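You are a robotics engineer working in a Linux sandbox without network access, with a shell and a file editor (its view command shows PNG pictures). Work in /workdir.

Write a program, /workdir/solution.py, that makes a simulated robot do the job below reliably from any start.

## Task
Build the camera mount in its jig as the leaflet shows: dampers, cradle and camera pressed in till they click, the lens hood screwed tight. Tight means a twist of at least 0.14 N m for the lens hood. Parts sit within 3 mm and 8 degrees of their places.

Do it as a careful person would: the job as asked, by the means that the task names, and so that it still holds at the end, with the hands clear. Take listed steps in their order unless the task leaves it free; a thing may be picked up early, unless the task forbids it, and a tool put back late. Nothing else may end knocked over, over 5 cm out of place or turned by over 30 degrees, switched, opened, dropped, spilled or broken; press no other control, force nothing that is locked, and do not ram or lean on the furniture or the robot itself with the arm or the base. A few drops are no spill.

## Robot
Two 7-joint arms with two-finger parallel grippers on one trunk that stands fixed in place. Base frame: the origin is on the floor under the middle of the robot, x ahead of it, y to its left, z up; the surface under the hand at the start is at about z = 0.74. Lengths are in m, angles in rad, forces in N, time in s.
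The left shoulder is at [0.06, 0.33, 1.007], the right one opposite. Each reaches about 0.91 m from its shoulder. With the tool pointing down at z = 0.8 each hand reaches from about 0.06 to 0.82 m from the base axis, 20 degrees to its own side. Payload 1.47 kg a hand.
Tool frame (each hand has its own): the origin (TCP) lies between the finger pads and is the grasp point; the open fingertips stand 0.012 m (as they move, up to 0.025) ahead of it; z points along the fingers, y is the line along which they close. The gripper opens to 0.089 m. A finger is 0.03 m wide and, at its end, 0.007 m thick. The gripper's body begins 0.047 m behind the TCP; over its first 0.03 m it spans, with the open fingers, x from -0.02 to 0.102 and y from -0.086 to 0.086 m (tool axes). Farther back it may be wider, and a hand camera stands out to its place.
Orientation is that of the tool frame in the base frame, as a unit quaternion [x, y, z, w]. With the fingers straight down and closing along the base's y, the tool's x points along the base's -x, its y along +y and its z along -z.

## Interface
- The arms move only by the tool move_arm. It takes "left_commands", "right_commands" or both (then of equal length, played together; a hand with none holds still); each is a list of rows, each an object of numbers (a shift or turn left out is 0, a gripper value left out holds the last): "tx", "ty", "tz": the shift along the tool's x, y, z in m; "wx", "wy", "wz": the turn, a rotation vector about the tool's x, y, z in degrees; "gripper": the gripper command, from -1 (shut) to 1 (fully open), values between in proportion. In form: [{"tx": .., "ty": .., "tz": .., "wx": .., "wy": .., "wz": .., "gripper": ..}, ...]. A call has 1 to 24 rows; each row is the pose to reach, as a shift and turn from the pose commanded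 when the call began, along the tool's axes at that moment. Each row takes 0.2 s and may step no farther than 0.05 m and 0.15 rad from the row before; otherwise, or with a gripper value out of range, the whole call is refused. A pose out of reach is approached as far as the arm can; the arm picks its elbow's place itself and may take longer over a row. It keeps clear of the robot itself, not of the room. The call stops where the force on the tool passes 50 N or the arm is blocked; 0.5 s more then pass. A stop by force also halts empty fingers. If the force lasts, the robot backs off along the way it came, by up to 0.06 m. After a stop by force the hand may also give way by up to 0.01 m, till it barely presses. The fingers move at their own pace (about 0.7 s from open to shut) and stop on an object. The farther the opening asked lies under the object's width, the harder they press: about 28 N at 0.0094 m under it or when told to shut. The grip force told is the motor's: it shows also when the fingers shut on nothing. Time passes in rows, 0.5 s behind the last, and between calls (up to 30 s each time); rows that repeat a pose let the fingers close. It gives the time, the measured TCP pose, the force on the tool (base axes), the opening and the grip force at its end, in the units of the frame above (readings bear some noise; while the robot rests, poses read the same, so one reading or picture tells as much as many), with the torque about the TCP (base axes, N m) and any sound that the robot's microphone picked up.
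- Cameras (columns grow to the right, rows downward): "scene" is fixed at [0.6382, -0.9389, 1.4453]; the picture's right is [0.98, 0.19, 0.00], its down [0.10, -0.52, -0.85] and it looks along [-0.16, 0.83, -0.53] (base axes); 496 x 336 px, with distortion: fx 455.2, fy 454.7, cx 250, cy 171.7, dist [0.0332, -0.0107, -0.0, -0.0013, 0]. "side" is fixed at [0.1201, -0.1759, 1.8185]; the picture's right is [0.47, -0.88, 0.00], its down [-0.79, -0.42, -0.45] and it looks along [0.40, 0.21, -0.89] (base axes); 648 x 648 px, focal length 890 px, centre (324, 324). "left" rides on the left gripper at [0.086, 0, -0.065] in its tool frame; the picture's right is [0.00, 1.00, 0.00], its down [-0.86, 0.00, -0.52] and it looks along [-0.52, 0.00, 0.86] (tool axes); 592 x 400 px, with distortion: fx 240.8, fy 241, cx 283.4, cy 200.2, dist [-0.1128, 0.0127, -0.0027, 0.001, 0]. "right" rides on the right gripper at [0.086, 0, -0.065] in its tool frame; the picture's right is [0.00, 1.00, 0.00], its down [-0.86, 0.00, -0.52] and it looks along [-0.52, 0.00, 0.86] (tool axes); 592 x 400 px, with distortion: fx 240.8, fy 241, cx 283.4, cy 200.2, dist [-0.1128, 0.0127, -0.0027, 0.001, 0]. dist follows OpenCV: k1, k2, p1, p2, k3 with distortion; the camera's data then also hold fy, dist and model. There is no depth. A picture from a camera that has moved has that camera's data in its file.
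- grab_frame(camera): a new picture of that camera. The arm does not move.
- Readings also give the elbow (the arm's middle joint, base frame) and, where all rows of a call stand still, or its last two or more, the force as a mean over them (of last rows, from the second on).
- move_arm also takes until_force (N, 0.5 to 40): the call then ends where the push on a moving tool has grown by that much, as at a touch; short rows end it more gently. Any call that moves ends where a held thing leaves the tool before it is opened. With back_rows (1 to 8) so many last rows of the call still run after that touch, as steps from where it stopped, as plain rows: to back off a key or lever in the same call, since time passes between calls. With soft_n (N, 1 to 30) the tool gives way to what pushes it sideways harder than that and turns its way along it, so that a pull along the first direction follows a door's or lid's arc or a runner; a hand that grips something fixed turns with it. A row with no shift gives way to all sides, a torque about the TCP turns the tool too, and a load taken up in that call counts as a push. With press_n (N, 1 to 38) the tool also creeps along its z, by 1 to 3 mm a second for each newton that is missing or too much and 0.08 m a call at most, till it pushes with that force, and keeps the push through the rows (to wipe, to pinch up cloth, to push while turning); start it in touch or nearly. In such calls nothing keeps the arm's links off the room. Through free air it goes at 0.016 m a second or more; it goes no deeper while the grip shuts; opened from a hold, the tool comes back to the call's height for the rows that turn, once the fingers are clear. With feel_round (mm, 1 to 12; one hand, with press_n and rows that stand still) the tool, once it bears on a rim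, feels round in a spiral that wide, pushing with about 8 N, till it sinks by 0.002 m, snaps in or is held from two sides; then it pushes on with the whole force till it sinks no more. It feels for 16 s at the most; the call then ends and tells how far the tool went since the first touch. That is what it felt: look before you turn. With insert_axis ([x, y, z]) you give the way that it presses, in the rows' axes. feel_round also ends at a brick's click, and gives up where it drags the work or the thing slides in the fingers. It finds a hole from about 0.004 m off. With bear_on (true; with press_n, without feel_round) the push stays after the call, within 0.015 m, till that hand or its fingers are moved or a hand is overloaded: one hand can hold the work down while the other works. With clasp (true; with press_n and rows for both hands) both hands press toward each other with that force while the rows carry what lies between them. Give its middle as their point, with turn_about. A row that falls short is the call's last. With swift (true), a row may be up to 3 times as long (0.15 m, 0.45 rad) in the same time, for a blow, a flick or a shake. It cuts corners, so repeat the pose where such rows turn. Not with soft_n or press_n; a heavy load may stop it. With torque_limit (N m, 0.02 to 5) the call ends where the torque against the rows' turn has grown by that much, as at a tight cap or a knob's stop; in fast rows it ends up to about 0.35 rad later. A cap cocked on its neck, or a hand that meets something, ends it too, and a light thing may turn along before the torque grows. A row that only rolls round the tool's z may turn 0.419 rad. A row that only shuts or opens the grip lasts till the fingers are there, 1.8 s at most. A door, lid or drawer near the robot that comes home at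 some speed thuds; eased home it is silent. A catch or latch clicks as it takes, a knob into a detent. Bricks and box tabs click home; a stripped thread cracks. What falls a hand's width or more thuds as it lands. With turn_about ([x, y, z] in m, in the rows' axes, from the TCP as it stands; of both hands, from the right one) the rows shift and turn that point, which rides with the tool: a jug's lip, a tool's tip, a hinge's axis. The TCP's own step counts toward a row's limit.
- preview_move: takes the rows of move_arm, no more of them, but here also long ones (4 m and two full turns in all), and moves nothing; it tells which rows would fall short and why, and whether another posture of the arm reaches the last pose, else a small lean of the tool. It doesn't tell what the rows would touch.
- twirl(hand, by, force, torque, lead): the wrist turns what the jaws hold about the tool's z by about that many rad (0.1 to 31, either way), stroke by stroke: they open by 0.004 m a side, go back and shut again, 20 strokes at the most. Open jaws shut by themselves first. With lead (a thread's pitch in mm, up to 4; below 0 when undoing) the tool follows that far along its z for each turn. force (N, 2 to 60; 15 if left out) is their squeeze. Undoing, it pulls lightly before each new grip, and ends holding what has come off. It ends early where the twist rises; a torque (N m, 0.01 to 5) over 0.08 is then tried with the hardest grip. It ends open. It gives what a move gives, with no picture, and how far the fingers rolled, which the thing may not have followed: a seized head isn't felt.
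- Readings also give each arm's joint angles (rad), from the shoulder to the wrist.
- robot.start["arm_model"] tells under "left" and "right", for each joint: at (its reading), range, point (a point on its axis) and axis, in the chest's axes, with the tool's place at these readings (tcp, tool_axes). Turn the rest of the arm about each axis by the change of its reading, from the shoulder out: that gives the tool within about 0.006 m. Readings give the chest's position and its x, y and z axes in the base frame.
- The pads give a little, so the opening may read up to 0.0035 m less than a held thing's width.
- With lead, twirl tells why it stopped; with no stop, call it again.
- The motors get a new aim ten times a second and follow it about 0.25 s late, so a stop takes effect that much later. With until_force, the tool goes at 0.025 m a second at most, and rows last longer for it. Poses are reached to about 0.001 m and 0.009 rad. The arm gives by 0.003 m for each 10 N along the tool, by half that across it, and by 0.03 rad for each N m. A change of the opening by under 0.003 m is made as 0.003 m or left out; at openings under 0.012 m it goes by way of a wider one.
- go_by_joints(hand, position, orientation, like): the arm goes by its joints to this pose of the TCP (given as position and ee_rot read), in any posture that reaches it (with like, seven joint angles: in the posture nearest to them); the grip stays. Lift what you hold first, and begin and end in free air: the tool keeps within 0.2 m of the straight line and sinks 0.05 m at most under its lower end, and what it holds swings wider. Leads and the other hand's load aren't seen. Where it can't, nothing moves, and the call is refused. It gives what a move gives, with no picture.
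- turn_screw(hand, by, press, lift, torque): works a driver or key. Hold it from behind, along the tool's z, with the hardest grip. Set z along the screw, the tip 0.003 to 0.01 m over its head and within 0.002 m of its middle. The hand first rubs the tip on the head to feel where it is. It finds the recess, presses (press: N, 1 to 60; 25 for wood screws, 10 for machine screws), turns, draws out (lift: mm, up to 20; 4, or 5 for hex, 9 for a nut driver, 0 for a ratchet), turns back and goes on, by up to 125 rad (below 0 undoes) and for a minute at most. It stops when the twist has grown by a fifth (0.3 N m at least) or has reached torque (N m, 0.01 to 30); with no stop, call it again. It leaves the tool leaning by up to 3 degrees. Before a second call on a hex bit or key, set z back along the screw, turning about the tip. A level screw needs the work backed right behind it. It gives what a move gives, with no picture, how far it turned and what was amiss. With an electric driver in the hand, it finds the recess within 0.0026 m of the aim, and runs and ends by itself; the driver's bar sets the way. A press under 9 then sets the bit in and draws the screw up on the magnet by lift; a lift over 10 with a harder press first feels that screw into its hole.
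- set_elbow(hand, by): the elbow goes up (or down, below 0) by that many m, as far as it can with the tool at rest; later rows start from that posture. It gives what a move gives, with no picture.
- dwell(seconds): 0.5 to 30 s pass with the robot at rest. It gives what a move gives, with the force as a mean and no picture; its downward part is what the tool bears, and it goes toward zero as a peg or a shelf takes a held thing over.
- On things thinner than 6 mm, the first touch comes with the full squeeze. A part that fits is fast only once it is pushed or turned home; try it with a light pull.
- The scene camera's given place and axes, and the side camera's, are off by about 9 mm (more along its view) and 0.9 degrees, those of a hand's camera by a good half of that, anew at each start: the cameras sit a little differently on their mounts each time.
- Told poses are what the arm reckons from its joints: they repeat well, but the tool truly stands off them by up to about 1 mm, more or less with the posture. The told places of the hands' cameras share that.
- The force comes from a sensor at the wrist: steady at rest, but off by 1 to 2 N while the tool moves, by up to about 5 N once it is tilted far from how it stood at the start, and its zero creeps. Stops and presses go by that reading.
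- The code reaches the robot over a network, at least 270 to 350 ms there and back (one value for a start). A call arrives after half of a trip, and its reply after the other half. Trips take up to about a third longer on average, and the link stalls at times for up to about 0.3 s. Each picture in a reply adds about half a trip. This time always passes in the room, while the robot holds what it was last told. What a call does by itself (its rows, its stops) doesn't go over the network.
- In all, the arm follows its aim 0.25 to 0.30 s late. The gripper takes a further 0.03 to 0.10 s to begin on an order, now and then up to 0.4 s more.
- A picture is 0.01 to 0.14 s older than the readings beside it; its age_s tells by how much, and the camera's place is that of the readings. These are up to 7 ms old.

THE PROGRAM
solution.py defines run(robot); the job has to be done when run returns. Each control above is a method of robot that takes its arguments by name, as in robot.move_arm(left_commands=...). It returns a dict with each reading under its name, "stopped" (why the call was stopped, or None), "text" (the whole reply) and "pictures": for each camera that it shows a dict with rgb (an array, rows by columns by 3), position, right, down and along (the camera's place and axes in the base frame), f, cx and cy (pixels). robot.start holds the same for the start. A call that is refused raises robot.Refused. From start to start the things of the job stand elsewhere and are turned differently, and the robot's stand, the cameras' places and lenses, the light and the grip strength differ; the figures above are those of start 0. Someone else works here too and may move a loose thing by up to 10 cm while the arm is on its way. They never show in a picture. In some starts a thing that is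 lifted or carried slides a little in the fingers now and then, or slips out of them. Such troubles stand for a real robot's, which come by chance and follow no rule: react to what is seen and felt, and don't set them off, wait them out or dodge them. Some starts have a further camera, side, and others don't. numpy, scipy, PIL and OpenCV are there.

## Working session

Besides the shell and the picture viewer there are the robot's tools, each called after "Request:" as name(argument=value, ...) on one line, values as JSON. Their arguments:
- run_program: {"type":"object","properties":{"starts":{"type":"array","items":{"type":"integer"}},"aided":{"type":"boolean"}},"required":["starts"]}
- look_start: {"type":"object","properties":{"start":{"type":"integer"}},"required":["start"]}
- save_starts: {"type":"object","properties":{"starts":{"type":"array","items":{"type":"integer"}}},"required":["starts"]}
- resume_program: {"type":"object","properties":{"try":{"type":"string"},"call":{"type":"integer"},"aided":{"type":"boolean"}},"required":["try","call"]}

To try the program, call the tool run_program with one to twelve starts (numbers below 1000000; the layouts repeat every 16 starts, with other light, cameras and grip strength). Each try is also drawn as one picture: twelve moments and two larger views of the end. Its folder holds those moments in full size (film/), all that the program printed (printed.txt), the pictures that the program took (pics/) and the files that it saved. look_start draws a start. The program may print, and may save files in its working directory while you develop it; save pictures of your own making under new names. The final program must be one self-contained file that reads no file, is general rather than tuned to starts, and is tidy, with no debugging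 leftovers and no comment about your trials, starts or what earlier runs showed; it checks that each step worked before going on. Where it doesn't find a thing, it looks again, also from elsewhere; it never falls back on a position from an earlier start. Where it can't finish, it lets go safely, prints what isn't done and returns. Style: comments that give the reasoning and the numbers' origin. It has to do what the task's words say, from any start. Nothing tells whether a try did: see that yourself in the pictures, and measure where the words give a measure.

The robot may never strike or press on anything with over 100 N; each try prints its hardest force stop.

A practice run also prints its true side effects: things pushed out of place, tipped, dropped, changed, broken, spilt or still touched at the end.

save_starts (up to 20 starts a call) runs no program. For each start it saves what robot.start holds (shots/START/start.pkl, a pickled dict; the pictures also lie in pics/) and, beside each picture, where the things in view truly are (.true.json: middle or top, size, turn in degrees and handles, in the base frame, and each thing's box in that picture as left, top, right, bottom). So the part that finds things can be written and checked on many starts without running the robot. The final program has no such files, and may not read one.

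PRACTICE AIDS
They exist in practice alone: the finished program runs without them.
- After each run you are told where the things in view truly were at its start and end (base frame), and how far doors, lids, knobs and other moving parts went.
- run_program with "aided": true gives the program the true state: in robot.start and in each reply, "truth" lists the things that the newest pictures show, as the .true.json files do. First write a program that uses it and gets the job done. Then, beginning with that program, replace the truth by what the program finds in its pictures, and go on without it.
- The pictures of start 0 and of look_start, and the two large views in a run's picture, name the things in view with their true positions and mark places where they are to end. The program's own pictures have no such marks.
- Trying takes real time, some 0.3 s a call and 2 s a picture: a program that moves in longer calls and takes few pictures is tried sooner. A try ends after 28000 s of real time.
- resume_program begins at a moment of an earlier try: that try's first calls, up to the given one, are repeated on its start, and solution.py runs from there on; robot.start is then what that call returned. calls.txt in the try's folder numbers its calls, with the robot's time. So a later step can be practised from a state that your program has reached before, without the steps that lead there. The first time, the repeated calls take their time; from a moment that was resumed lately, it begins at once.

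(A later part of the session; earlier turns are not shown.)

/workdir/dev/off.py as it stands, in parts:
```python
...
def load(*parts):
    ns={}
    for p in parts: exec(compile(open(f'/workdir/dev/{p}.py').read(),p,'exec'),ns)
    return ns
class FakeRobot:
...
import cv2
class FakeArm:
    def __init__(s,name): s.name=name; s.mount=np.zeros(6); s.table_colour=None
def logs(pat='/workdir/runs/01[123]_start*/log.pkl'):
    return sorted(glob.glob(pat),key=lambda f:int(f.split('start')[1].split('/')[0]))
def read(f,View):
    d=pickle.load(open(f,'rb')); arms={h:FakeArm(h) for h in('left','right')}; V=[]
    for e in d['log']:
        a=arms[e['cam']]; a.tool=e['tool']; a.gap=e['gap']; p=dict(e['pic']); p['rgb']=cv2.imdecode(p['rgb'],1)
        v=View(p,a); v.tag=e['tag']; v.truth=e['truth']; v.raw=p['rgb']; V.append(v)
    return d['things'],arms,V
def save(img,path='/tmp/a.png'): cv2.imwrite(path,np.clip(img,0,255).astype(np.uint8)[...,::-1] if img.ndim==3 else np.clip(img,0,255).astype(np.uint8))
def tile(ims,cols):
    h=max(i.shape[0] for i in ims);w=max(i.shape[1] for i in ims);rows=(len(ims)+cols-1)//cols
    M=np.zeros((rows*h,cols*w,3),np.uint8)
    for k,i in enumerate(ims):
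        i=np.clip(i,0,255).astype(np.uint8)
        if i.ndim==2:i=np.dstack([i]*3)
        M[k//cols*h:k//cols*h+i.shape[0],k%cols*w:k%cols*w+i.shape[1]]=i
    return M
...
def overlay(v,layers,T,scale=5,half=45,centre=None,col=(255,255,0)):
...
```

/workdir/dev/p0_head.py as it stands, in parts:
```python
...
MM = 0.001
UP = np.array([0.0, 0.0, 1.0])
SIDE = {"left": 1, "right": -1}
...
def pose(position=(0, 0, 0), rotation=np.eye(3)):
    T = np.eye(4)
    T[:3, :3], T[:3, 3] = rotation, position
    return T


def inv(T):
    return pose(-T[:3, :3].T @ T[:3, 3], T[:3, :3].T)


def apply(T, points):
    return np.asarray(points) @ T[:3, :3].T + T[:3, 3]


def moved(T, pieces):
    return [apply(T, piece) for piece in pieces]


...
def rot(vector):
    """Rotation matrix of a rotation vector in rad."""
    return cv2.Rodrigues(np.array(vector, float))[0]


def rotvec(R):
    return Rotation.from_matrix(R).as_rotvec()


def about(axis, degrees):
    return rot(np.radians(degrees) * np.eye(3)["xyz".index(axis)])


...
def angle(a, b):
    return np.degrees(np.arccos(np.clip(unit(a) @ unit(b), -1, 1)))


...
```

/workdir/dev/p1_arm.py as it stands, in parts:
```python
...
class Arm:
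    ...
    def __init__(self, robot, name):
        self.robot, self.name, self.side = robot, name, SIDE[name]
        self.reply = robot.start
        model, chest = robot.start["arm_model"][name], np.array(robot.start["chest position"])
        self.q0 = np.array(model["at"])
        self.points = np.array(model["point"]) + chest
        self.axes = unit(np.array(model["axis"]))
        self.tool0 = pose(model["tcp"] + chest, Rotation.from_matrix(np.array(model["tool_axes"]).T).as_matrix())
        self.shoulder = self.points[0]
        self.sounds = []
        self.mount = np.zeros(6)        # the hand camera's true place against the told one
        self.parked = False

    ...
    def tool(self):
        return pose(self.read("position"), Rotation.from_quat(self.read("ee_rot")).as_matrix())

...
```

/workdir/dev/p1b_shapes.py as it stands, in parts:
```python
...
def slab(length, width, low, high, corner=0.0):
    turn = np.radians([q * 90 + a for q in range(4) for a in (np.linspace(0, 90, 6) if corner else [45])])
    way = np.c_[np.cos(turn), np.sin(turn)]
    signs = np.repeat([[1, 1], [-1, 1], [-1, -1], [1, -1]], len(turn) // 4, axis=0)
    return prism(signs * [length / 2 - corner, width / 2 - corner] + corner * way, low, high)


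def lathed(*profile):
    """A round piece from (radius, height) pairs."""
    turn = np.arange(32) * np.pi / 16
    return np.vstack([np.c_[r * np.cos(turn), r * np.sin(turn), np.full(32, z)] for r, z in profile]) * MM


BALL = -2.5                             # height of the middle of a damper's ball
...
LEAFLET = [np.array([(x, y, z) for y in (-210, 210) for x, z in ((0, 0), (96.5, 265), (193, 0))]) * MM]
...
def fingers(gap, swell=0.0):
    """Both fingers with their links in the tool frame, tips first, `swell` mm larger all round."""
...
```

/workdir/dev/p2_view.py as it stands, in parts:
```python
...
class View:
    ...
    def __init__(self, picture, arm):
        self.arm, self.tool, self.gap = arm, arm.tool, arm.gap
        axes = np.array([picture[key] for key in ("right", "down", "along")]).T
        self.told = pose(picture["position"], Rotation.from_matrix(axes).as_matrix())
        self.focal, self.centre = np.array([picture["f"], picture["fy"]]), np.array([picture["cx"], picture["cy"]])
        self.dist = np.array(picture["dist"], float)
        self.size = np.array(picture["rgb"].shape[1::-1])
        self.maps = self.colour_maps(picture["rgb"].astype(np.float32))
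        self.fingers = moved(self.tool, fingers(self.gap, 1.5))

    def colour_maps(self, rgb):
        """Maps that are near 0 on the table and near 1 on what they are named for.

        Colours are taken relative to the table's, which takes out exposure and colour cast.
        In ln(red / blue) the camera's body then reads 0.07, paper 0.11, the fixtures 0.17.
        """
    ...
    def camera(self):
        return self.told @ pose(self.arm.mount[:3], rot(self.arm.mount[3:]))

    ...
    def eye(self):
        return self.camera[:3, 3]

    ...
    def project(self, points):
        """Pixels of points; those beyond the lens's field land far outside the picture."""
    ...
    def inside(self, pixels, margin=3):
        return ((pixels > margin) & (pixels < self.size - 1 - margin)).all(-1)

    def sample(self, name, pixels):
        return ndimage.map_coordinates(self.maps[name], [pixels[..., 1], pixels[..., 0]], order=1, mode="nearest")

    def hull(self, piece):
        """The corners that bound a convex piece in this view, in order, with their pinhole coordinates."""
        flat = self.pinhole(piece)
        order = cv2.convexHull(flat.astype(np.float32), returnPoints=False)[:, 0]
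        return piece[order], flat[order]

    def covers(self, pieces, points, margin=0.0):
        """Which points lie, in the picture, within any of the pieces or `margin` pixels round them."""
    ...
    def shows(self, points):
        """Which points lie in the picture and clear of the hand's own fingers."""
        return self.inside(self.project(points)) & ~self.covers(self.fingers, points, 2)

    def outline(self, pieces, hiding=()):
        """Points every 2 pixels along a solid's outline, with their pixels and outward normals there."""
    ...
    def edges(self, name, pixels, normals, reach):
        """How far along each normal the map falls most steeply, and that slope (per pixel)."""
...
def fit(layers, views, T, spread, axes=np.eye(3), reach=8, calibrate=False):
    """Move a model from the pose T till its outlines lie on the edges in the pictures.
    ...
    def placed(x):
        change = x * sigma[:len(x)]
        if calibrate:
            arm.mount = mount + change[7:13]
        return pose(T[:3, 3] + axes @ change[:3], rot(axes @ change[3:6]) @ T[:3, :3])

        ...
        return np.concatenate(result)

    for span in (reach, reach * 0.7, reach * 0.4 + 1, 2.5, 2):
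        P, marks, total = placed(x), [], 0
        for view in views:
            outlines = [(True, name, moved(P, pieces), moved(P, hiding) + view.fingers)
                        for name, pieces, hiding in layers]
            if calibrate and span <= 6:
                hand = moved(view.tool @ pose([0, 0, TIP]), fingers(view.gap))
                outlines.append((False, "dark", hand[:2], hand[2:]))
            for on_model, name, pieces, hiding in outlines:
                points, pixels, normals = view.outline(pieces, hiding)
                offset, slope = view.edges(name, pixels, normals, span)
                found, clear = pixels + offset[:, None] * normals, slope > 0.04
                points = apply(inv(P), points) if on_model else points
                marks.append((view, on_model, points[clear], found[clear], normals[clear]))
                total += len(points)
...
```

```bash
cd /workdir; cat > /tmp/t.py <<'EOF'
import sys,time; sys.path.insert(0,'/workdir/dev')
from off import *
ns=load('p0_head','p1_arm','p1b_shapes','p2_view');globals().update(ns)
np.set_printoptions(suppress=True,linewidth=200)
cal=pickle.load(open('/workdir/dev/cal.pkl','rb'));R={'left':[],'right':[]}
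for f in logs():
    things,arms,V=read(f,View)
    for h,a in arms.items():
        a.mount=cal[f,h]; row=[]
        v=[v for v in V if v.arm is a and v.tag=='survey'][1]
        hand=moved(v.tool@pose([0,0,-1.7*MM]),fingers(v.gap))
        for k in(0,1):
            P,px,n=v.outline([hand[k]],hand[2:]); o,g=v.edges('dark',px,n,8); L=apply(inv(v.tool),P)*1e3
            tip=L[:,2]>10; near=L[:,0]>14.9; far=L[:,0]<-14.9
            row+=[np.median(o[m]) for m in (near&~tip,near&tip,tip&~near&~far,far&~tip)]
        R[h].append(row)
for h in R: print(h);print(np.round(R[h],1)); print(np.median(R[h],0).round(2))
EOF
python3 /tmp/t.py
```

```text
left
[[-0.8  0.5  1.4  0.7  3.7  0.  -2.4 -3. ]
 [ 0.1  0.1  0.7  0.1  1.8  0.9 -0.3 -1.5]
 [ 1.  -0.3 -0.4 -0.4  2.8  0.6 -1.5 -2.1]
 [-0.2 -0.2  0.7  0.6  3.5  1.2 -1.7 -2.9]
 [ 0.5 -0.6 -0.1  0.   3.5 -0.8 -2.7 -2.6]
 [ 0.9 -0.7 -0.6 -0.6  2.1 -1.2 -1.9 -1.4]
 [ 0.2 -0.4  0.2  0.1  2.   0.3 -0.8 -1.6]
 [ 2.8  0.4 -1.8 -2.6  0.4  0.   0.2 -0. ]
 [ 2.1  0.1 -1.2 -1.5  2.7 -0.7 -1.9 -1.7]
 [ 0.5  1.2  0.8 -0.   3.9  1.1 -1.7 -2.9]
 [ 0.7 -0.3 -0.4 -0.5  3.   0.1 -1.8 -2.3]
 [ 1.  -2.8 -2.3 -0.9  0.2 -2.7 -1.2  0. ]]
[ 0.6  -0.23 -0.26 -0.23  2.77  0.04 -1.73 -1.92]
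right
[[ 2.8  0.1 -1.8 -2.5  0.1 -0.9 -0.1  0.1]
 [ 1.9 -0.9 -1.7 -1.6  1.5 -2.1 -2.2 -1. ]
 [ 0.3 -0.8 -0.1  0.1  2.6 -1.  -2.4 -2.3]
 [ 8.5  4.3 -3.9 -7.9 -2.6 -1.3  2.7  4.2]
 [ 0.6 -1.7 -0.9  0.1  3.2 -1.5 -3.1 -2.6]
 [ 0.2  1.2  2.   1.   5.2  1.8 -2.2 -4. ]
 [ 2.9  0.5 -1.5 -2.1  2.1  0.4 -0.8 -1.4]
 [ 4.2  4.6  0.4 -3.1  1.5  3.5  2.  -0.5]
 [ 0.6  1.7  1.2 -0.6  1.9  0.5 -0.5 -1.4]
 [ 1.   1.1  0.9 -0.   4.2  2.  -1.7 -3.2]
 [ 0.4  0.1  0.5  0.2  3.9  0.8 -2.8 -3.7]
 [ 3.6  1.9 -1.3 -2.9  1.1 -0.1 -0.4 -0.4]]
[ 1.43  0.8  -0.5  -1.06  2.03  0.14 -1.22 -1.4 ]
```

```bash
cd /workdir; sed -i 's/fingers(view.gap))$/fingers(view.gap + 1.3 * MM))/' dev/p2_view.py; cat > /tmp/t.py <<'EOF'
import sys,time; sys.path.insert(0,'/workdir/dev')
from off import *
ns=load('p0_head','p1_arm','p1b_shapes','p2_view');globals().update(ns)
np.set_printoptions(suppress=True,linewidth=160)
old=pickle.load(open('/workdir/dev/cal.pkl','rb'))
tips=(-1.0,-1.5);cal={t:{} for t in tips};E={t:[] for t in tips};D={t:[] for t in tips}
for f in logs():
    things,arms,V=read(f,View)
    P=[t for t in things if t['name']=='hanger plate'][0]
    for h,a in arms.items():
      for tip in tips:
        ns['TIP']=tip*MM; a.mount=np.zeros(6)
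        vs=[v for v in V if v.arm is a and v.tag=='calib']
        T0=pose(np.array(P['centre'])+[0.003,-0.003,0.002],about('z',92)); t=time.time()
        T,s=fit([('dark',PLATE,CLAMPS)],vs,T0,(10,10,10,.01,.01,5),reach=16,calibrate=True)
        T,s=fit([('dark',PLATE,CLAMPS)],vs,T,(10,10,10,.01,.01,5),reach=6,calibrate=True)
        e=np.r_[(T[:3,3]-P['centre'])*1e3-[0,0,2],np.degrees(rotvec(T[:3,:3]))[2]-90,s];E[tip].append(e);D[tip].append(a.mount-old[f,h])
        cal[tip][f,h]=(a.mount,T)
for t in tips: print(t,np.mean(E[t],0).round(2),np.std(E[t],0).round(2),np.min(E[t],0)[-1],(np.mean(D[t],0)*1e3).round(2),(np.std(D[t],0)*1e3).round(2))
pickle.dump(cal[-1.5],open('/workdir/dev/cal2.pkl','wb'))
EOF
python3 /tmp/t.py; sed -i 's/pose(\[0, 0, TIP\])/pose([0, 0, -1.4 * MM])/' dev/p2_view.py
cat > /tmp/t2.py <<'EOF'
import sys,time; sys.path.insert(0,'/workdir/dev')
from off import *
ns=load('p0_head','p1_arm','p1b_shapes','p2_view');globals().update(ns)
np.set_printoptions(suppress=True,linewidth=160)
cal=pickle.load(open('/workdir/dev/cal2.pkl','rb'))
M={'rubber damper':[('blue',DAMPER,[])],'lens hood':[('orange',HOOD,[])],'camera cradle':[('red',CRADLE,[])],'mapping camera':[('dark',LENS,[]),('dark',BARREL,NOSE),('pale',BODY,BARREL+NOSE),('light',[slab(58,40,7.9,8)],BARREL+NOSE)]}
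E={k:[] for k in M};ims={k:[] for k in M}
for f in logs():
    things,arms,V=read(f,View)
    for h,a in arms.items(): a.mount=cal[f,h][0]
    for tag in dict.fromkeys(v.tag for v in V if v.tag[0]=='close'):
        vs=[v for v in V if v.tag==tag]; t=[t for t in things if tuple(t['centre'])==tag[2]][0]
        if t['tilt']: continue
        T0=pose(np.array(t['centre'])+[.002,-.002,0],about('z',t['yaw']+3)); t0=time.time()
        T,s=fit(M[t['name']],vs,T0,(10,10,5,3,3,8))
        E[t['name']].append(np.r_[(T[:3,3]-t['centre'])*1e3,np.degrees(rotvec(T[:3,:3]@about('z',-t['yaw']))),s,time.time()-t0])
        ims[t['name']].append(overlay(vs[0],M[t['name']],T,*{'rubber damper':(7,22),'lens hood':(4,39),'camera cradle':(2,78),'mapping camera':(2,78)}[t['name']]))
for k in M: print(k,len(E[k]),np.mean(E[k],0).round(2),np.std(E[k],0).round(2),np.min(E[k],0)[-2].round(2))
save(tile(sum([i[:5] for i in ims.values()],[]),5))
EOF
python3 /tmp/t2.py
```

```text
-1.0 [-0.04 -0.42 -0.07  0.03  0.8 ] [0.74 0.54 0.51 0.15 0.11] 0.6341463414634146 [-0.33  0.01  0.11  1.01  1.86 -1.64] [0.84 0.75 0.47 3.14 3.85 6.66]
-1.5 [-0.05 -0.41  0.23  0.03  0.8 ] [0.74 0.54 0.46 0.15 0.11] 0.6284263959390863 [-0.33  0.38 -0.22  2.01  1.87 -1.65] [0.83 0.76 0.46 3.16 3.8  6.66]
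rubber damper 45 [-0.04 -0.58  1.57  0.08  0.5   3.02  1.    0.13] [0.78 0.71 0.68 0.54 0.54 6.34 0.   0.01] 0.99
lens hood 12 [-0.34 -0.1   1.6  -1.06  2.49  2.29  0.73  0.06] [0.66 0.37 0.82 3.44 2.59 5.49 0.04 0.01] 0.67
camera cradle 9 [-0.01 -0.26  0.64 -0.37  0.13 -0.01  1.    0.08] [0.93 0.76 0.66 0.47 0.13 0.33 0.   0.01] 1.0
mapping camera 12 [ 0.17 -0.17  1.26 -0.07 -0.23 -0.04  0.71  0.22] [0.75 0.8  0.65 0.65 0.61 0.32 0.1  0.02] 0.4
```

View /tmp/a.png

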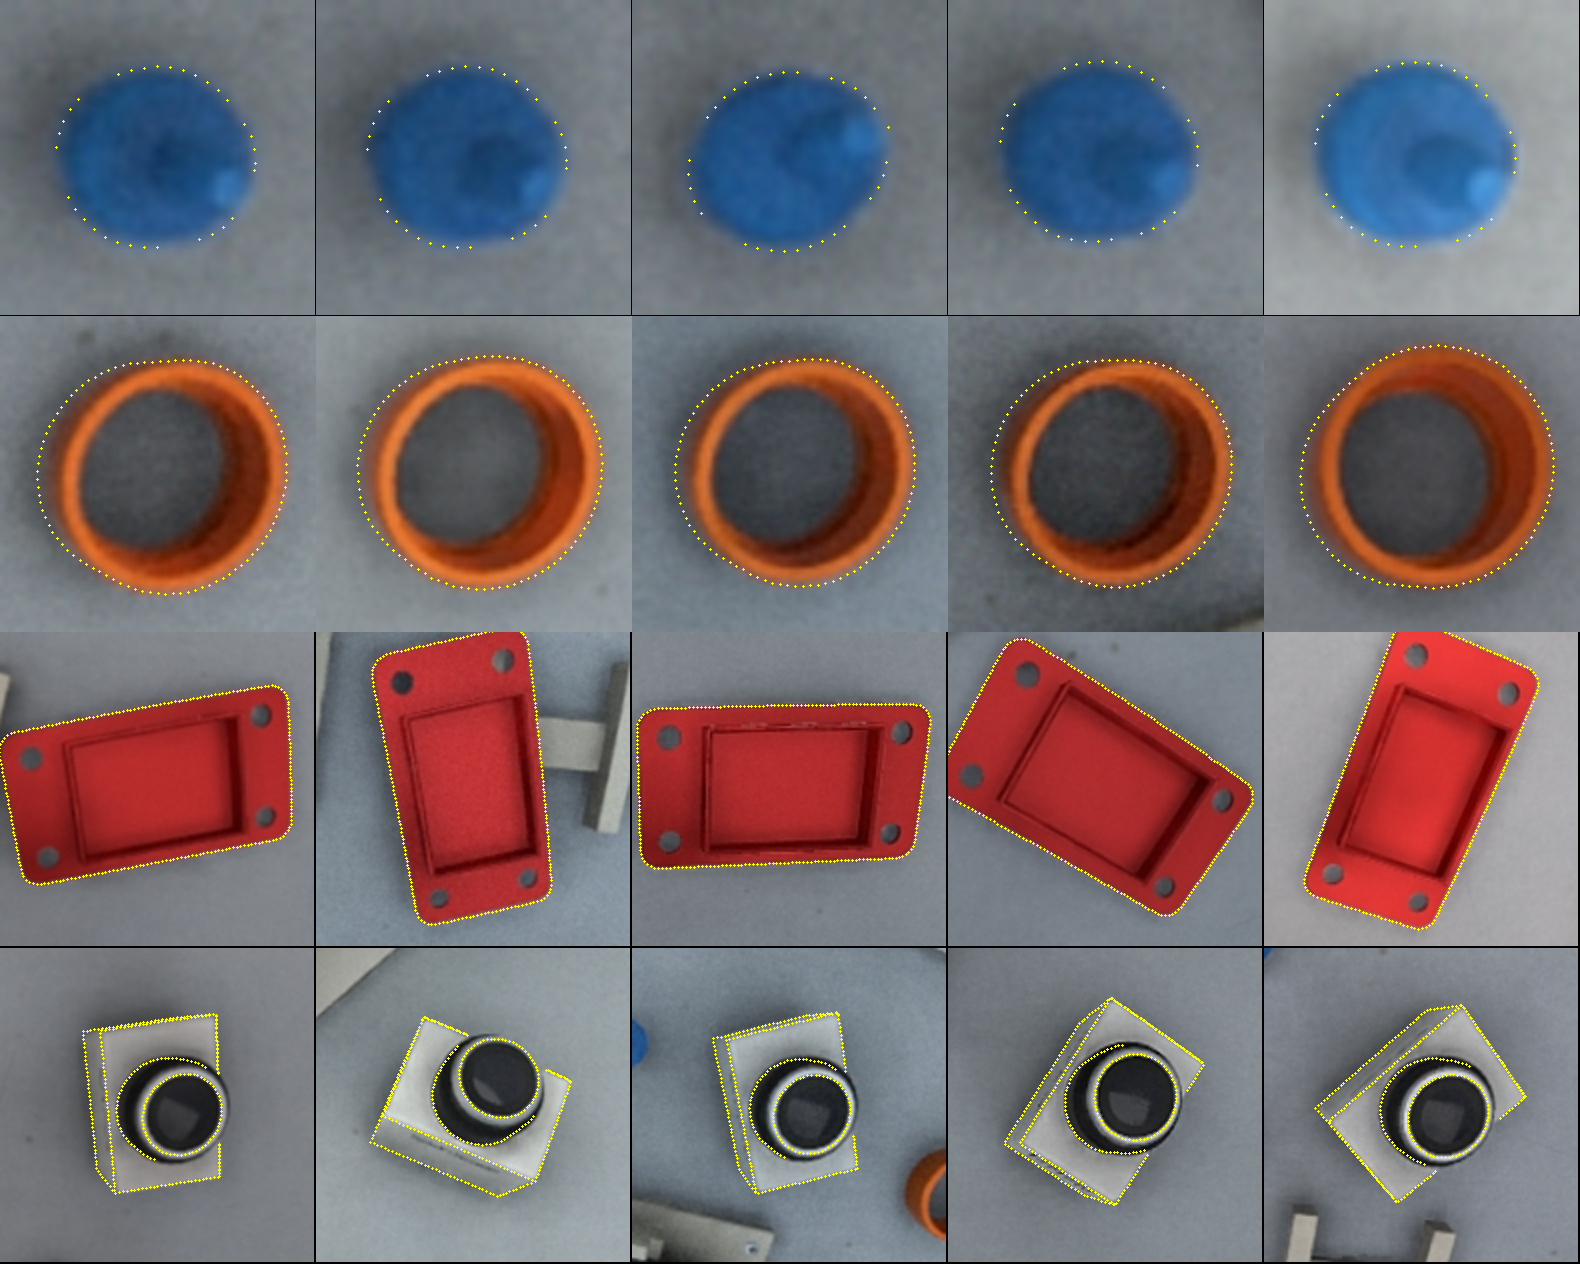

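```bash
cd /workdir; cat > /tmp/t2.py <<'EOF'
import sys,time; sys.path.insert(0,'/workdir/dev')
from off import *
ns=load('p0_head','p1_arm','p1b_shapes','p2_view');globals().update(ns)
np.set_printoptions(suppress=True,linewidth=160)
cal=pickle.load(open('/workdir/dev/cal2.pkl','rb'))
M={'rubber damper':[('blue',DAMPER,[])],'lens hood':[('orange',HOOD,[])]}
ims={k:[] for k in M}
for f in logs():
    things,arms,V=read(f,View)
    for h,a in arms.items(): a.mount=cal[f,h][0]
    if f==logs()[0]:
      for v in V:
        if v.tag!='calib': continue
        hand=moved(v.tool@pose([0,0,-1.4*MM]),fingers(v.gap+1.3*MM)); row=[]
        for k in(0,1):
            P,px,n=v.outline([hand[k]],hand[2:]); o,g=v.edges('dark',px,n,8); L=apply(inv(v.tool),P)*1e3
            tip=L[:,2]>9.5; near=L[:,0]>14.9; far=L[:,0]<-14.9
            row+=[np.median(o[m]) for m in (near&~tip,near&tip,tip&~near&~far,far&~tip)]
        P,px,n=v.outline(moved(cal[f,v.arm.name][1],PLATE),moved(cal[f,v.arm.name][1],CLAMPS)); o,g=v.edges('dark',px,n,3)
        print(v.arm.name,np.round(row,1),len(o),np.percentile(o,[10,50,90]).round(2),v.gap)
    for v in V:
        for t in v.truth:
            if t['name'] not in M: continue
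            c=np.array(t['centre']); d=np.linalg.norm(v.eye-c)
            if not v.shows(c+np.array([[0,0,.03],[0,0,-.03],[.03,0,0],[-.03,0,0],[0,.03,0],[0,-.03,0]])).all() or d>0.27: continue
            if t['tilt']:
                if d>0.2: continue
                best=max((fit(M[t['name']],[v],pose(c,about('z',y)@about('y',90)),(5,5,.5,1,1,20)) for y in range(0,360,45)),key=lambda r:r[1]); T=best[0]; key=1000
            else:
                T,s=fit(M[t['name']],[v],pose(c),(5,5,.5,.1,.1,.1)); key=angle(v.eye-c,UP)/d
            ims[t['name']].append((key,overlay(v,M[t['name']],T,*{'rubber damper':(4,39),'lens hood':(4,39)}[t['name']])))
save(tile(sum([[b for a,b in sorted(i,key=lambda a:-a[0])[:n]] for i,n in zip(ims.values(),(10,5))],[]),5))
EOF
python3 /tmp/t2.py
```

```text
left [ 0.4 -0.   0.3 -0.2  0.9 -0.3 -0.1 -0.3] 65 [-0.22 -0.    0.18] 0.0888
left [ 0.9  0.1 -0.3 -0.5  0.9  0.   0.1 -0.2] 77 [-0.17  0.16  0.43] 0.0888
left [-0.3 -0.8  0.   0.4  0.8 -1.3 -0.9 -0.3] 65 [-0.3   0.09  0.36] 0.0888
left [-0.6 -0.9  0.4  0.5 -0.5 -1.4  0.1  0.5] 61 [-0.48 -0.22  0.11] 0.0888
left [ 0.4 -0.3 -0.1 -0.3 -0.2 -1.1  0.2  0.6] 69 [-0.12  0.07  0.25] 0.0888
right [ 1.7  0.9 -0.3 -0.8  1.3  0.5  0.1 -0.5] 68 [-0.23  0.07  0.29] 0.0888
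right [ 1.9  0.3 -0.8 -1.2  1.  -0.  -0.  -0.1] 78 [-0.19  0.26  0.68] 0.0888
right [ 0.5 -1.4 -0.6 -0.5 -1.  -1.4  0.7  1.2] 68 [-0.18  0.09  0.3 ] 0.0888
right [-1.1 -1.3  0.7  1.   0.4 -1.3 -0.7 -0.4] 63 [-0.34 -0.14  0.13] 0.0888
right [-1.1 -0.5  1.4  1.4  2.2 -1.2 -1.8 -1.7] 57 [-0.16 -0.01  0.24] 0.0888
```

View /tmp/a.png

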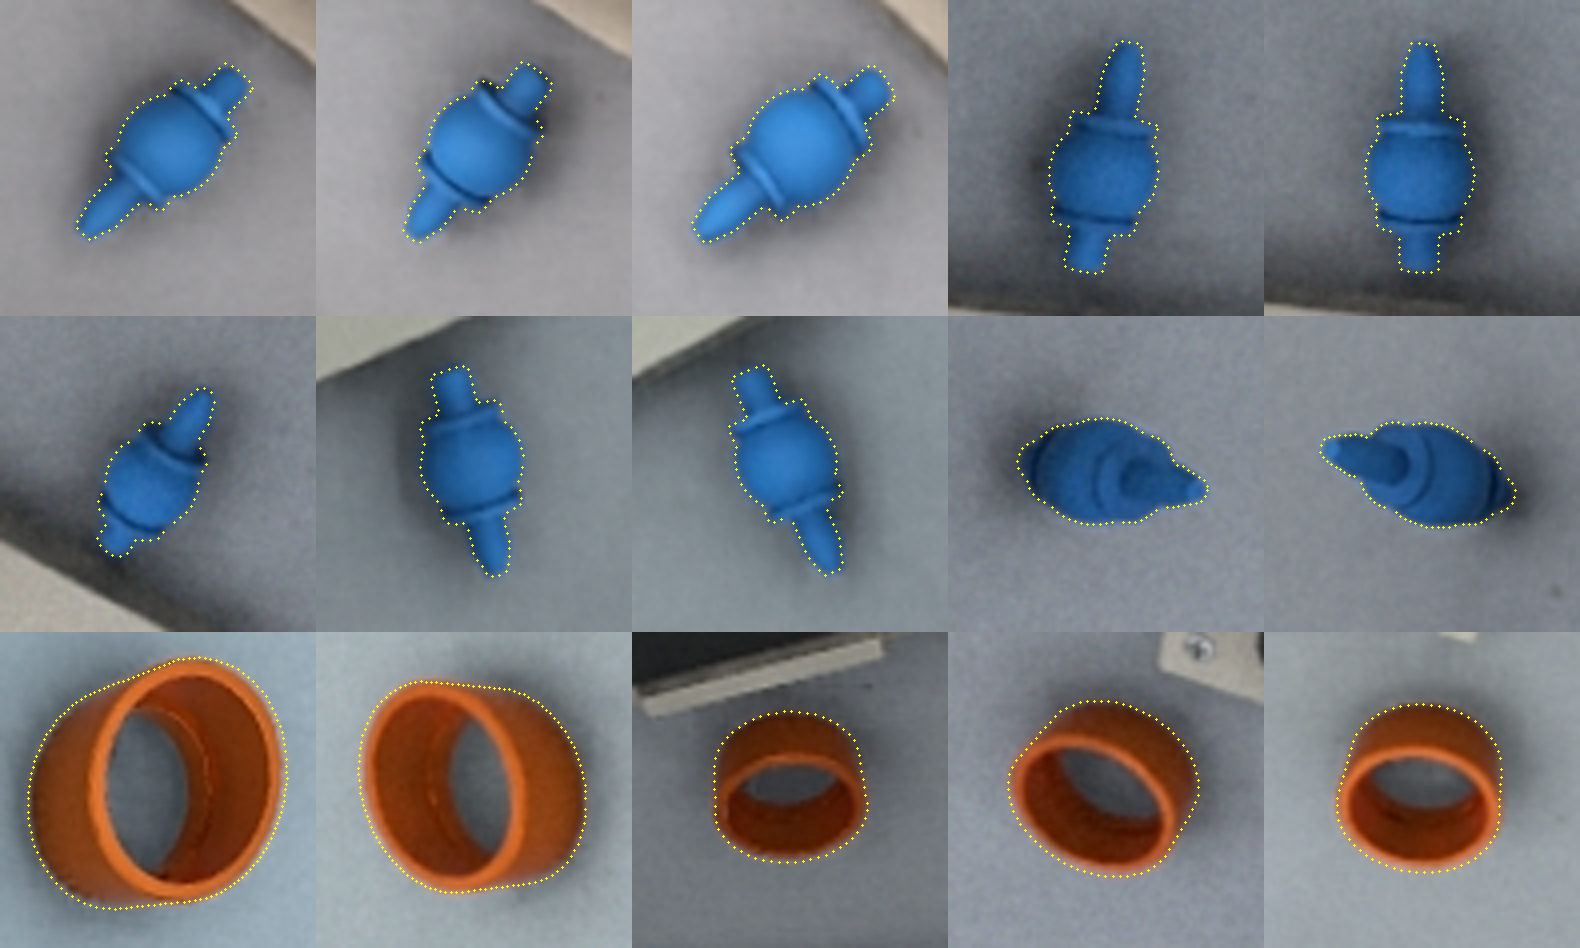

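```bash
cd /workdir; cat > /tmp/t2.py <<'EOF'
import sys,time; sys.path.insert(0,'/workdir/dev')
from off import *
ns=load('p0_head','p1_arm','p1b_shapes','p2_view');globals().update(ns)
np.set_printoptions(suppress=True,linewidth=160)
for f in logs()[:6]:
    things,arms,V=read(f,View)
    for h,a in arms.items():
        X=np.array([np.r_[(inv(v.tool)@v.told)[:3,3]*1e3,np.degrees(rotvec((about('y',-31.13)@about('z',90)).T@(inv(v.tool)@v.told)[:3,:3]))] for v in V if v.arm is a])
        print(f[-14:-8],h,X.mean(0).round(2),X.std(0).round(2))
        if f==logs()[0] and h=='right': print(X.round(2))
for n in (0,1,2,3):
    s=FakeRobot(n).start
    for h in SIDE:
        T=pose(s[h+'_position'],Rotation.from_quat(s[h+'_ee_rot']).as_matrix()); p=s['pictures'][h]
        print(n,h,(apply(inv(T),p['position'])*1e3).round(2),end='; ')
    print()
print({k:v for k,v in p.items() if k!='rgb'})
EOF
python3 /tmp/t2.py
```

```text
start0 left [ 86.31   0.19 -64.87   0.01  -0.     0.03] [0.25 0.19 0.21 0.04 0.07 0.04]
start0 right [ 86.09   0.   -65.54   0.03   0.     0.06] [0.49 0.35 0.16 0.05 0.05 0.05]
[[ 86.27   0.08 -65.51  -0.01   0.07   0.05]
 [ 85.83  -0.11 -65.86   0.1    0.04  -0.03]
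 [ 85.83   0.15 -65.55   0.07  -0.     0.  ]
 [ 87.03  -0.27 -65.39  -0.01   0.01   0.03]
 [ 87.01  -0.4  -65.63  -0.01   0.03   0.09]
 [ 85.95  -0.47 -65.24  -0.03   0.04   0.14]
 [ 85.79   0.41 -65.41   0.09  -0.09   0.04]
 [ 86.5    0.86 -65.39  -0.04  -0.09   0.07]
 [ 85.54   0.02 -65.68   0.07   0.04   0.15]
 [ 85.97   0.05 -65.53  -0.     0.03   0.07]
 [ 85.61  -0.11 -65.55   0.04  -0.01   0.08]
 [ 85.74  -0.21 -65.71   0.11  -0.02   0.09]]
start2 left [ 86.36   0.14 -64.79  -0.03  -0.02  -0.01] [0.15 0.25 0.16 0.05 0.05 0.04]
start2 right [ 86.04   0.12 -65.55   0.02  -0.01  -0.01] [0.31 0.43 0.19 0.05 0.04 0.05]
tart35 left [ 86.31   0.12 -64.84  -0.06   0.03  -0.02] [0.19 0.19 0.14 0.08 0.05 0.04]
tart35 right [ 86.05   0.14 -65.21  -0.08  -0.03  -0.06] [0.25 0.28 0.13 0.08 0.06 0.07]
tart52 left [ 86.17   0.16 -64.95   0.03  -0.05  -0.03] [0.22 0.17 0.2  0.05 0.05 0.05]
tart52 right [ 86.17  -0.36 -65.37   0.02  -0.03   0.02] [0.35 0.28 0.12 0.03 0.07 0.04]
tart69 left [ 86.35   0.16 -64.86  -0.02   0.02  -0.  ] [0.25 0.14 0.2  0.04 0.05 0.03]
tart69 right [ 86.09   0.15 -65.5   -0.01   0.03  -0.01] [0.24 0.3  0.2  0.05 0.06 0.04]
tart87 left [ 86.52   0.07 -64.89   0.03  -0.     0.  ] [0.26 0.21 0.19 0.04 0.06 0.05]
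tart87 right [ 86.42   0.57 -65.35   0.02   0.     0.01] [0.37 0.34 0.22 0.05 0.03 0.03]
0 left [ 86.3   0.  -64.9]; 0 right [ 86.9  -0.1 -65.4]; 
1 left [ 86.3   0.1 -64.8]; 1 right [ 86.     0.93 -65.5 ]; 
2 left [ 86.3  -0.6 -64.7]; 2 right [ 87.07  -0.2  -65.87]; 
3 left [ 85.8   0.  -64.9]; 3 right [ 85.9   -0.67 -65.3 ]; 
{'position': array([ 0.3534, -0.258 ,  1.0677]), 'right': array([0.0009, 1.    , 0.0001]), 'down': array([ 0.856 , -0.0008,  0.5171]), 'along': array([ 0.5171, -0.0004, -0.856 ]), 'f': 240.8, 'cx': 283.4, 'cy': 200.2, 'fy': 241.0, 'dist': array([-0.1128,  0.0127, -0.0027,  0.001 ,  0.    ]), 'model': 'radial', 'age_s': 0.029}
```

```bash
cd /workdir; cat > /tmp/t.py <<'EOF'
import sys,time; sys.path.insert(0,'/workdir/dev')
from off import *
ns=load('p0_head','p1_arm','p1b_shapes','p2_view');globals().update(ns)
np.set_printoptions(suppress=True,linewidth=160)
Rm=about('y',-31.13)@about('z',90); NOM=pose((0.0862,0,-0.0651),Rm)
E={0:[],1:[]};cal={0:{},1:{}}
for f in logs():
  for mode in (0,1):
    things,arms,V=read(f,View)
    for v in V:
        if mode==0: v.tool=v.told@inv(NOM)
        else:
            v.tool=pose(v.tool[:3,3],v.told[:3,:3]@Rm.T); v.told=v.tool@NOM
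    P=[t for t in things if t['name']=='hanger plate'][0]
    for h,a in arms.items():
        vs=[v for v in V if v.arm is a and v.tag=='calib']
        T0=pose(np.array(P['centre'])+[0.003,-0.003,0.002],about('z',92)); t=time.time()
        T,s=fit([('dark',PLATE,CLAMPS)],vs,T0,(10,10,10,.01,.01,5),reach=16,calibrate=True)
        T,s=fit([('dark',PLATE,CLAMPS)],vs,T,(10,10,10,.01,.01,5),reach=6,calibrate=True)
        o=np.concatenate([v.edges('dark',*v.outline(moved(T,PLATE),moved(T,CLAMPS))[1:],3)[0] for v in vs])
        e=np.r_[(T[:3,3]-P['centre'])*1e3-[0,0,2],np.degrees(rotvec(T[:3,:3]))[2]-90,s,np.median(abs(o-np.median(o)))];E[mode].append(e)
        cal[mode][f,h]=(a.mount,T)
for t in E: print(t,np.mean(E[t],0).round(3),np.std(E[t],0).round(2),np.min(E[t],0)[-2], np.mean(E[t][::2],0)[-1],np.mean(E[t][1::2],0)[-1])
pickle.dump(cal,open('/workdir/dev/cal3.pkl','wb'))
EOF
python3 /tmp/t.py
```

```text
0 [-0.054 -0.42   0.001  0.052  0.937  0.156] [0.74 0.54 0.54 0.12 0.01 0.03] 0.9098214285714286 0.15579678814780587 0.15671229370248815
1 [-0.097 -0.287 -0.154  0.06   0.936  0.162] [0.55 0.54 0.4  0.12 0.02 0.03] 0.9041218637992832 0.15519678332687667 0.16886352800065652
```

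```bash
cd /workdir; python3 - <<'EOF'
s=open('dev/p2_view.py').read()
s=s.replace('''        axes = np.array([picture[key] for key in ("right", "down", "along")]).T
        self.told = pose(picture["position"], Rotation.from_matrix(axes).as_matrix())
''','')
s=s.replace("return self.told @ pose(self.arm.mount[:3], rot(self.arm.mount[3:]))","return self.tool @ self.arm.mount")
s=s.replace("arm.mount = mount + change[7:13]","arm.mount = mount @ pose(change[7:10], rot(change[10:13]))")
open('dev/p2_view.py','w').write(s)
s=open('dev/p1_arm.py').read()
s=s.replace('''        self.mount = np.zeros(6)        # the hand camera's true place against the told one
''','''        picture = robot.start["pictures"][name]
        axes = Rotation.from_matrix(np.array([picture[key] for key in ("right", "down", "along")]).T).as_matrix()
        self.mount = inv(self.tool) @ pose(picture["position"], axes)       # as told, till it is calibrated
        self.table_colour = None
''')
open('dev/p1_arm.py','w').write(s)
s=open('dev/off.py').read()
s=s.replace("s.mount=np.zeros(6);","s.mount=NOM.copy();").replace("class FakeArm:","""_a=np.radians(31.13); NOM=np.array([[0,-np.cos(_a),-np.sin(_a),0.0862],[1,0,0,0],[0,-np.sin(_a),np.cos(_a),-0.0651],[0,0,0,1]])
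class FakeArm:""")
open('dev/off.py','w').write(s)
EOF
cat > /tmp/t.py <<'EOF'
import sys,time; sys.path.insert(0,'/workdir/dev')
from off import *
ns=load('p0_head','p1_arm','p1b_shapes','p2_view');globals().update(ns)
np.set_printoptions(suppress=True,linewidth=200)
E=[];cal={}
for f in logs():
    things,arms,V=read(f,View)
    P=[t for t in things if t['name']=='hanger plate'][0]
    for h,a in arms.items():
        vs=[v for v in V if v.arm is a and v.tag=='calib']
        T0=pose(np.array(P['centre'])+[0.003,-0.003,0.002],about('z',92)); t=time.time()
        T,s=fit([('dark',PLATE,CLAMPS)],vs,T0,(10,10,10,.01,.01,5),reach=16,calibrate=True)
        T,s=fit([('dark',PLATE,CLAMPS)],vs,T,(10,10,10,.01,.01,5),reach=6,calibrate=True)
        e=np.r_[(T[:3,3]-P['centre'])*1e3-[0,0,2],np.degrees(rotvec(T[:3,:3]))[2]-90,s];E.append(e)
        cal[f,h]=(a.mount,T)
print(np.mean(E,0).round(3),np.std(E,0).round(2))
pickle.dump(cal,open('/workdir/dev/cal2.pkl','wb'))
EOF
python3 /tmp/t.py
cat > /tmp/t2.py <<'EOF'
import sys,time; sys.path.insert(0,'/workdir/dev')
from off import *
ns=load('p0_head','p1_arm','p1b_shapes','p2_view');globals().update(ns)
np.set_printoptions(suppress=True,linewidth=200)
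cal=pickle.load(open('/workdir/dev/cal2.pkl','rb'))
def damper(p):
    rf,rc,rb,zb,hc,rs,zs,rt,z0,z1=p
    return [('blue',[lathed((rf,z0),(rf,-12)),lathed((rc,zb-hc),(rc,zb-hc+2)),lathed(*[(rb*np.cos(a),zb+9.5*np.sin(a)) for a in np.linspace(-.8,.8,7)]),lathed((rc,zb+hc-2),(rc,zb+hc)),lathed((rs,7),(rs,zs),(rt,z1))],[])]
def hood(p): return [('orange',[lathed((p[0],p[2]),(p[1],p[3]))],[])]
def cam(p):
    bar=[lathed((p[0],8),(p[0],p[1]))]; nose=[lathed((p[2],p[1]),(p[2],26))]
    return [('dark',[lathed((p[3],p[4]))],[]),('dark',bar,nose),('pale',[slab(p[5],p[6],-26,p[7])],bar+nose),('light',[slab(p[8],p[9],p[10]-.1,p[10])],bar+nose)]
M={'rubber damper':(damper,[3.5,7.5,9.5,-2.5,9.5,3.5,15,2,-20,20]),'lens hood':(hood,[20.5,20.5,-9,9]),'mapping camera':(cam,[17,20,15,13,26,58,40,8,58,40,8])}
G={k:[] for k in M}
for f in logs():
    things,arms,V=read(f,View)
    for h,a in arms.items():
        a.mount=cal[f,h][0]; dz=cal[f,h][1][2,3]-0.766
        for t in things:
            if t['name'] not in M: continue
            c=np.array(t['centre'])+[0,0,dz]
            vs=[v for v in V if v.arm is a and np.linalg.norm(v.eye-c)<0.26 and v.shows(c+np.array([[0,0,.03],[0,0,-.03],[.03,0,0],[-.03,0,0],[0,.03,0],[0,-.03,0]])).all() and any(u['centre']==t['centre'] for u in v.truth)]
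            if len(vs)<2: continue
            lay=M[t['name']][0](M[t['name']][1])
            if t['tilt']: T=max((fit(lay,vs,pose(c,about('z',y)@about('y',90)),(5,5,1,1,1,20)) for y in range(0,360,45)),key=lambda r:r[1])[0]; print('lying',(T[:3,3]-c)*1e3,T[:3,2])
            else: T=fit(lay,vs,pose(c,about('z',t['yaw'])),(5,5,.01,.01,.01,3))[0]
            if len(G[t['name']])<14 or t['tilt']: G[t['name']].append([vs[:4],T,t['tilt']])
    del V
for k,(mk,p) in M.items():
    p=np.array(p,float)
    for it in range(3):
        H=np.eye(len(p))*2; g=np.zeros(len(p))
        for e in G[k]:
            vs,T,ly=e; T=e[1]=fit(mk(p),vs,T,(5,5,1,1,1,5) if ly else (5,5,.01,.01,.01,3),reach=3)[0]
            for v in vs:
                for li,(name,pc,hd) in enumerate(mk(p)):
                    P,px,n=v.outline(moved(T,pc),moved(T,hd)+v.fingers)
                    if not len(P): continue
                    o,sl=v.edges(name,px,n,2.5); J=[]
                    for j in range(len(p)):
                        q=p.copy();q[j]+=0.1; P2,px2,n2=v.outline(moved(T,mk(q)[li][1]),[])
                        i=np.linalg.norm(px[:,None]-px2[None],axis=2).argmin(1); J.append(((px2[i]-px)*n2[i]).sum(1)/0.1)
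                    J=np.clip(np.array(J).T,-3,3); w=(sl>0.04)/(1+(o/1.0)**2)
                    H+=J.T@(J*w[:,None]); g+=J.T@(w*o)
        p=p+np.linalg.solve(H,g); print(k,p.round(2))
EOF
python3 /tmp/t2.py
```

```text
[-0.087 -0.279 -0.166  0.058  0.936] [0.53 0.56 0.39 0.12 0.02]
lying [-0.22514658 -0.37092314  1.07942697] [-0.98134078  0.19220303 -0.00531719]
lying [ 0.86907585 -0.42547436  1.67390003] [-0.98101741  0.19348423 -0.01298835]
lying [-0.46923258 -0.25907528  0.76401064] [ 0.87718135 -0.48007732  0.00886797]
lying [-0.33274031 -0.17559119  1.11372442] [ 0.02141878  0.99977052 -0.00037835]
rubber damper [  3.25   7.42   9.28  -2.27   9.46   3.48  15.02   1.94 -19.52  19.87]
rubber damper [  3.18   7.35   9.21  -2.04   9.46   3.5   15.06   1.96 -19.22  19.84]
rubber damper [  3.15   7.32   9.18  -1.85   9.45   3.53  14.94   2.   -18.96  19.92]
lens hood [19.34 20.4  -7.73  8.98]
lens hood [18.49 20.32 -8.32  9.23]
lens hood [17.81 20.28 -9.27  9.48]
mapping camera [17.23 22.19 15.   12.58 26.56 57.72 39.59  9.17 57.85 39.95  8.44]
mapping camera [17.32 23.16 15.   12.44 26.86 57.5  39.35  9.81 57.72 39.85  8.83]
mapping camera [17.35 23.32 15.   12.38 27.08 57.34 39.21 10.18 57.62 39.75  9.12]
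```

```bash
cd /workdir; python3 - <<'EOF'
s=open('dev/p1b_shapes.py').read()
a=s.index("BALL = "); b=s.index("PLATE = ")
s=s[:a]+'''BALL, COLLAR = -2.5, 7                  # heights of a damper's ball and of its upper collar's top
DAMPER = [lathed((3.2, -20), (3.2, -12)), lathed((7.3, -12), (7.3, -10)),
          lathed(*[(9.2 * np.cos(a), BALL + 9.5 * np.sin(a)) for a in np.linspace(-0.8, 0.8, 7)]),
          lathed((7.3, 5), (7.3, COLLAR)), lathed((3.5, COLLAR), (3.5, 14.5), (2, 19.5))]
CRADLE = [slab(108, 58, -6.5, -3.5, 7), slab(64, 46, -3.5, 6.5)]
BODY, BODY_TOP = [slab(57.6, 39.6, -26, 8)], [slab(57.6, 39.6, 7.9, 8)]
BARREL, NOSE, LENS = [lathed((17.3, 8), (17.3, 22))], [lathed((15, 22), (15, 26))], [lathed((12.4, 26))]
HOOD = [lathed((19.3, -9), (20.3, 9))]  # its shaded foot shows a little narrower than it is
'''+s[b:]
open('dev/p1b_shapes.py','w').write(s)
EOF
cat > dev/p3_table.py <<'EOF'


# ---------------------------------------------------------------- charts of the table

CELL = 2 * MM
GRID = np.stack(np.meshgrid(np.arange(0.27, 1.03, CELL), np.arange(-0.56, 0.56, CELL), indexing="ij"), -1)


def chart(views, name, height, cells=GRID, hiding=(), combine=np.ma.mean):
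    """A map of the pictures laid on a level plane; masked where fewer than two show it."""
    points, layers = np.dstack([cells, np.full(cells.shape[:2], height)]), []
    for view in views:
        pixels = view.project(points)
        hidden = ~view.inside(pixels) | (view.sample("hand", pixels) > 0) | view.covers(hiding, points, 2)
        layers.append(np.ma.array(view.sample(name, pixels), mask=hidden))
    layers = np.ma.stack(layers)
    return np.ma.masked_where(layers.count(0) < min(2, len(views)), combine(layers, axis=0))


def find_rectangle(image, inner, outer, yaws):
    """Where a chart is highest within `inner` against the rest of `outer`: both are (from x, to x, half y)."""
    n = int(np.hypot(np.abs(outer[:2]).max(), outer[2]) / CELL)
    offsets, best = np.moveaxis(np.mgrid[-n:n + 1, -n:n + 1], 0, -1) * CELL, (-1, None)
    for yaw in yaws:
        x, y = np.moveaxis(offsets @ about("z", yaw)[:2, :2], -1, 0)
        core, whole = ((x > a) & (x < b) & (np.abs(y) < half) for a, b, half in (inner, outer))
        match = cv2.filter2D(np.clip(image.filled(0), 0, 1), -1, core / core.sum() - (whole & ~core) / (whole & ~core).sum(),
                             borderType=cv2.BORDER_CONSTANT)
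        if match.max() > best[0]:
            best = match.max(), pose(np.r_[GRID.reshape(-1, 2)[match.argmax()], 0], about("z", yaw))
    return best
EOF
python3 - <<'EOF'
s=open('/workdir/dev/p2_view.py').read()
s=s.replace('''        self.fingers = moved(self.tool, fingers(self.gap, 1.5))
''','''        self.fingers = moved(self.tool, fingers(self.gap, 1.5))
        hand = np.zeros(self.size[::-1], np.uint8)
        hand[350:] = 1                  # the palm
        for piece in moved(self.tool, fingers(self.gap, 5)):
            cv2.fillConvexPoly(hand, self.project(self.hull(piece)[0]).astype(np.int32), 1)
        self.maps["hand"] = hand.astype(np.float32)
''')
open('/workdir/dev/p2_view.py','w').write(s)
EOF
cat > /tmp/t2.py <<'EOF'
import sys,time; sys.path.insert(0,'/workdir/dev')
from off import *
ns=load('p0_head','p1_arm','p1b_shapes','p2_view','p3_table');globals().update(ns)
np.set_printoptions(suppress=True,linewidth=200)
cal=pickle.load(open('/workdir/dev/cal2.pkl','rb')); ims=[]
for f in logs()[2:]:
    things,arms,V=read(f,View); S=[v for v in V if v.tag=='survey']; t0=time.time()
    s,L=find_rectangle(chart(S,'pale',0.74),(0,.04,.21),(-.02,.04,.235),range(-45,46,3)); L[2,3]=0.74
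    L1,s1=fit([('pale',LEAFLET,[])],S,L,(15,15,.01,.01,.01,4),reach=12)
    s2,P=find_rectangle(chart(S,'dark',0.766,hiding=moved(L1,LEAFLET)),(-.061,.061,.039),(-.069,.069,.047),range(0,180,5))
    t1=time.time()-t0
    for h,a in arms.items(): a.mount=cal[f,h][0]
    L2,s3=fit([('pale',LEAFLET,[])],[v for v in V if v.tag in('survey','calib')],L1,(10,10,.01,.01,.01,3))
    tr=[t for t in things if t['name']=='mount leaflet']; pt=[t for t in things if t['name']=='hanger plate'][0]
    d=lambda T:np.r_[(apply(T,[.0965,0,0])[:2]-(tr[0]['centre'][:2] if tr else apply(L2,[.0965,0,0])[:2]))*1e3,np.degrees(rotvec(T[:3,:3])[2])-(tr[0]['yaw']+90 if tr else 0)].round(1)
    print(f[-14:-8],len(tr),round(s,2),d(L),round(s1,2),d(L1),round(s3,2),d(L2),'plate',round(s2,2),((P[:2,3]-pt['centre'][:2])*1e3).round(1),np.degrees(rotvec(P[:3,:3])[2]).round(),round(t1,1))
    if len(ims)<4:
        for v in (S[0],[v for v in V if v.tag=='calib'][0]):
            im=v.raw.copy(); im[v.maps['hand']>0]//=2
            for q in v.outline(moved(L2,LEAFLET))[1]: cv2.circle(im,tuple(np.round(q).astype(int).tolist()),0,(255,0,255),-1)
            ims.append(im)
save(tile(ims,2))
EOF
python3 /tmp/t2.py
```

```text
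tart35 1 0.7 [3.4 5.9 1. ] 0.55 [ 4.2  4.  -0.2] 0.57 [ 4.3 -1.  -0.1] plate 0.76 [4. 4.] 90.0 1.8
tart52 0 0.71 [-6.1  4.5 -9. ] 0.41 [-4.1  2.4 -8.1] 0.58 [ 0.   0.  -8.8] plate 0.62 [-4.  0.] 90.0 1.8
tart69 0 0.68 [3.7 2.9 3. ] 0.44 [3.9 3.8 2. ] 0.55 [0.  0.  2.4] plate 0.58 [6. 2.] 90.0 1.6
tart87 0 0.72 [5.2 1.8 0. ] 0.44 [ 5.8 -4.1  0.7] 0.61 [0.  0.  0.9] plate 0.61 [ 6. -2.] 90.0 1.9
art106 1 0.71 [ 6.  -2.1 -1. ] 0.41 [11.3 -0.2  0.7] 0.56 [ 4.1 -1.9  0.3] plate 0.73 [6. 0.] 90.0 1.9
art123 1 0.59 [-2.6  2.1  2. ] 0.41 [13.5  1.8  0.2] 0.52 [ 4.7 -2.7  0.3] plate 0.57 [-2.  6.] 90.0 1.9
art140 1 0.7 [ 3.3  6.1 -1. ] 0.41 [ 8.6 -3.8  0.3] 0.49 [5.2 0.  0.3] plate 0.68 [ 2. -4.] 90.0 2.3
art158 1 0.72 [4.3 4.1 0. ] 0.51 [ 4.1  2.7 -0.2] 0.51 [ 4.2 -0.3  0.1] plate 0.66 [ 4. -4.] 90.0 2.3
art168 1 0.63 [-6.5 -1.   0. ] 0.42 [ 3.4  5.2 -0.3] 0.6 [2.6 0.2 0.1] plate 0.58 [-12.   4.] 90.0 2.2
art189 0 0.67 [-12.3   4.2  -3. ] 0.41 [-3.8  4.5 -2.4] 0.46 [ 0.   0.  -2.9] plate 0.64 [-10.   4.] 90.0 2.1
```

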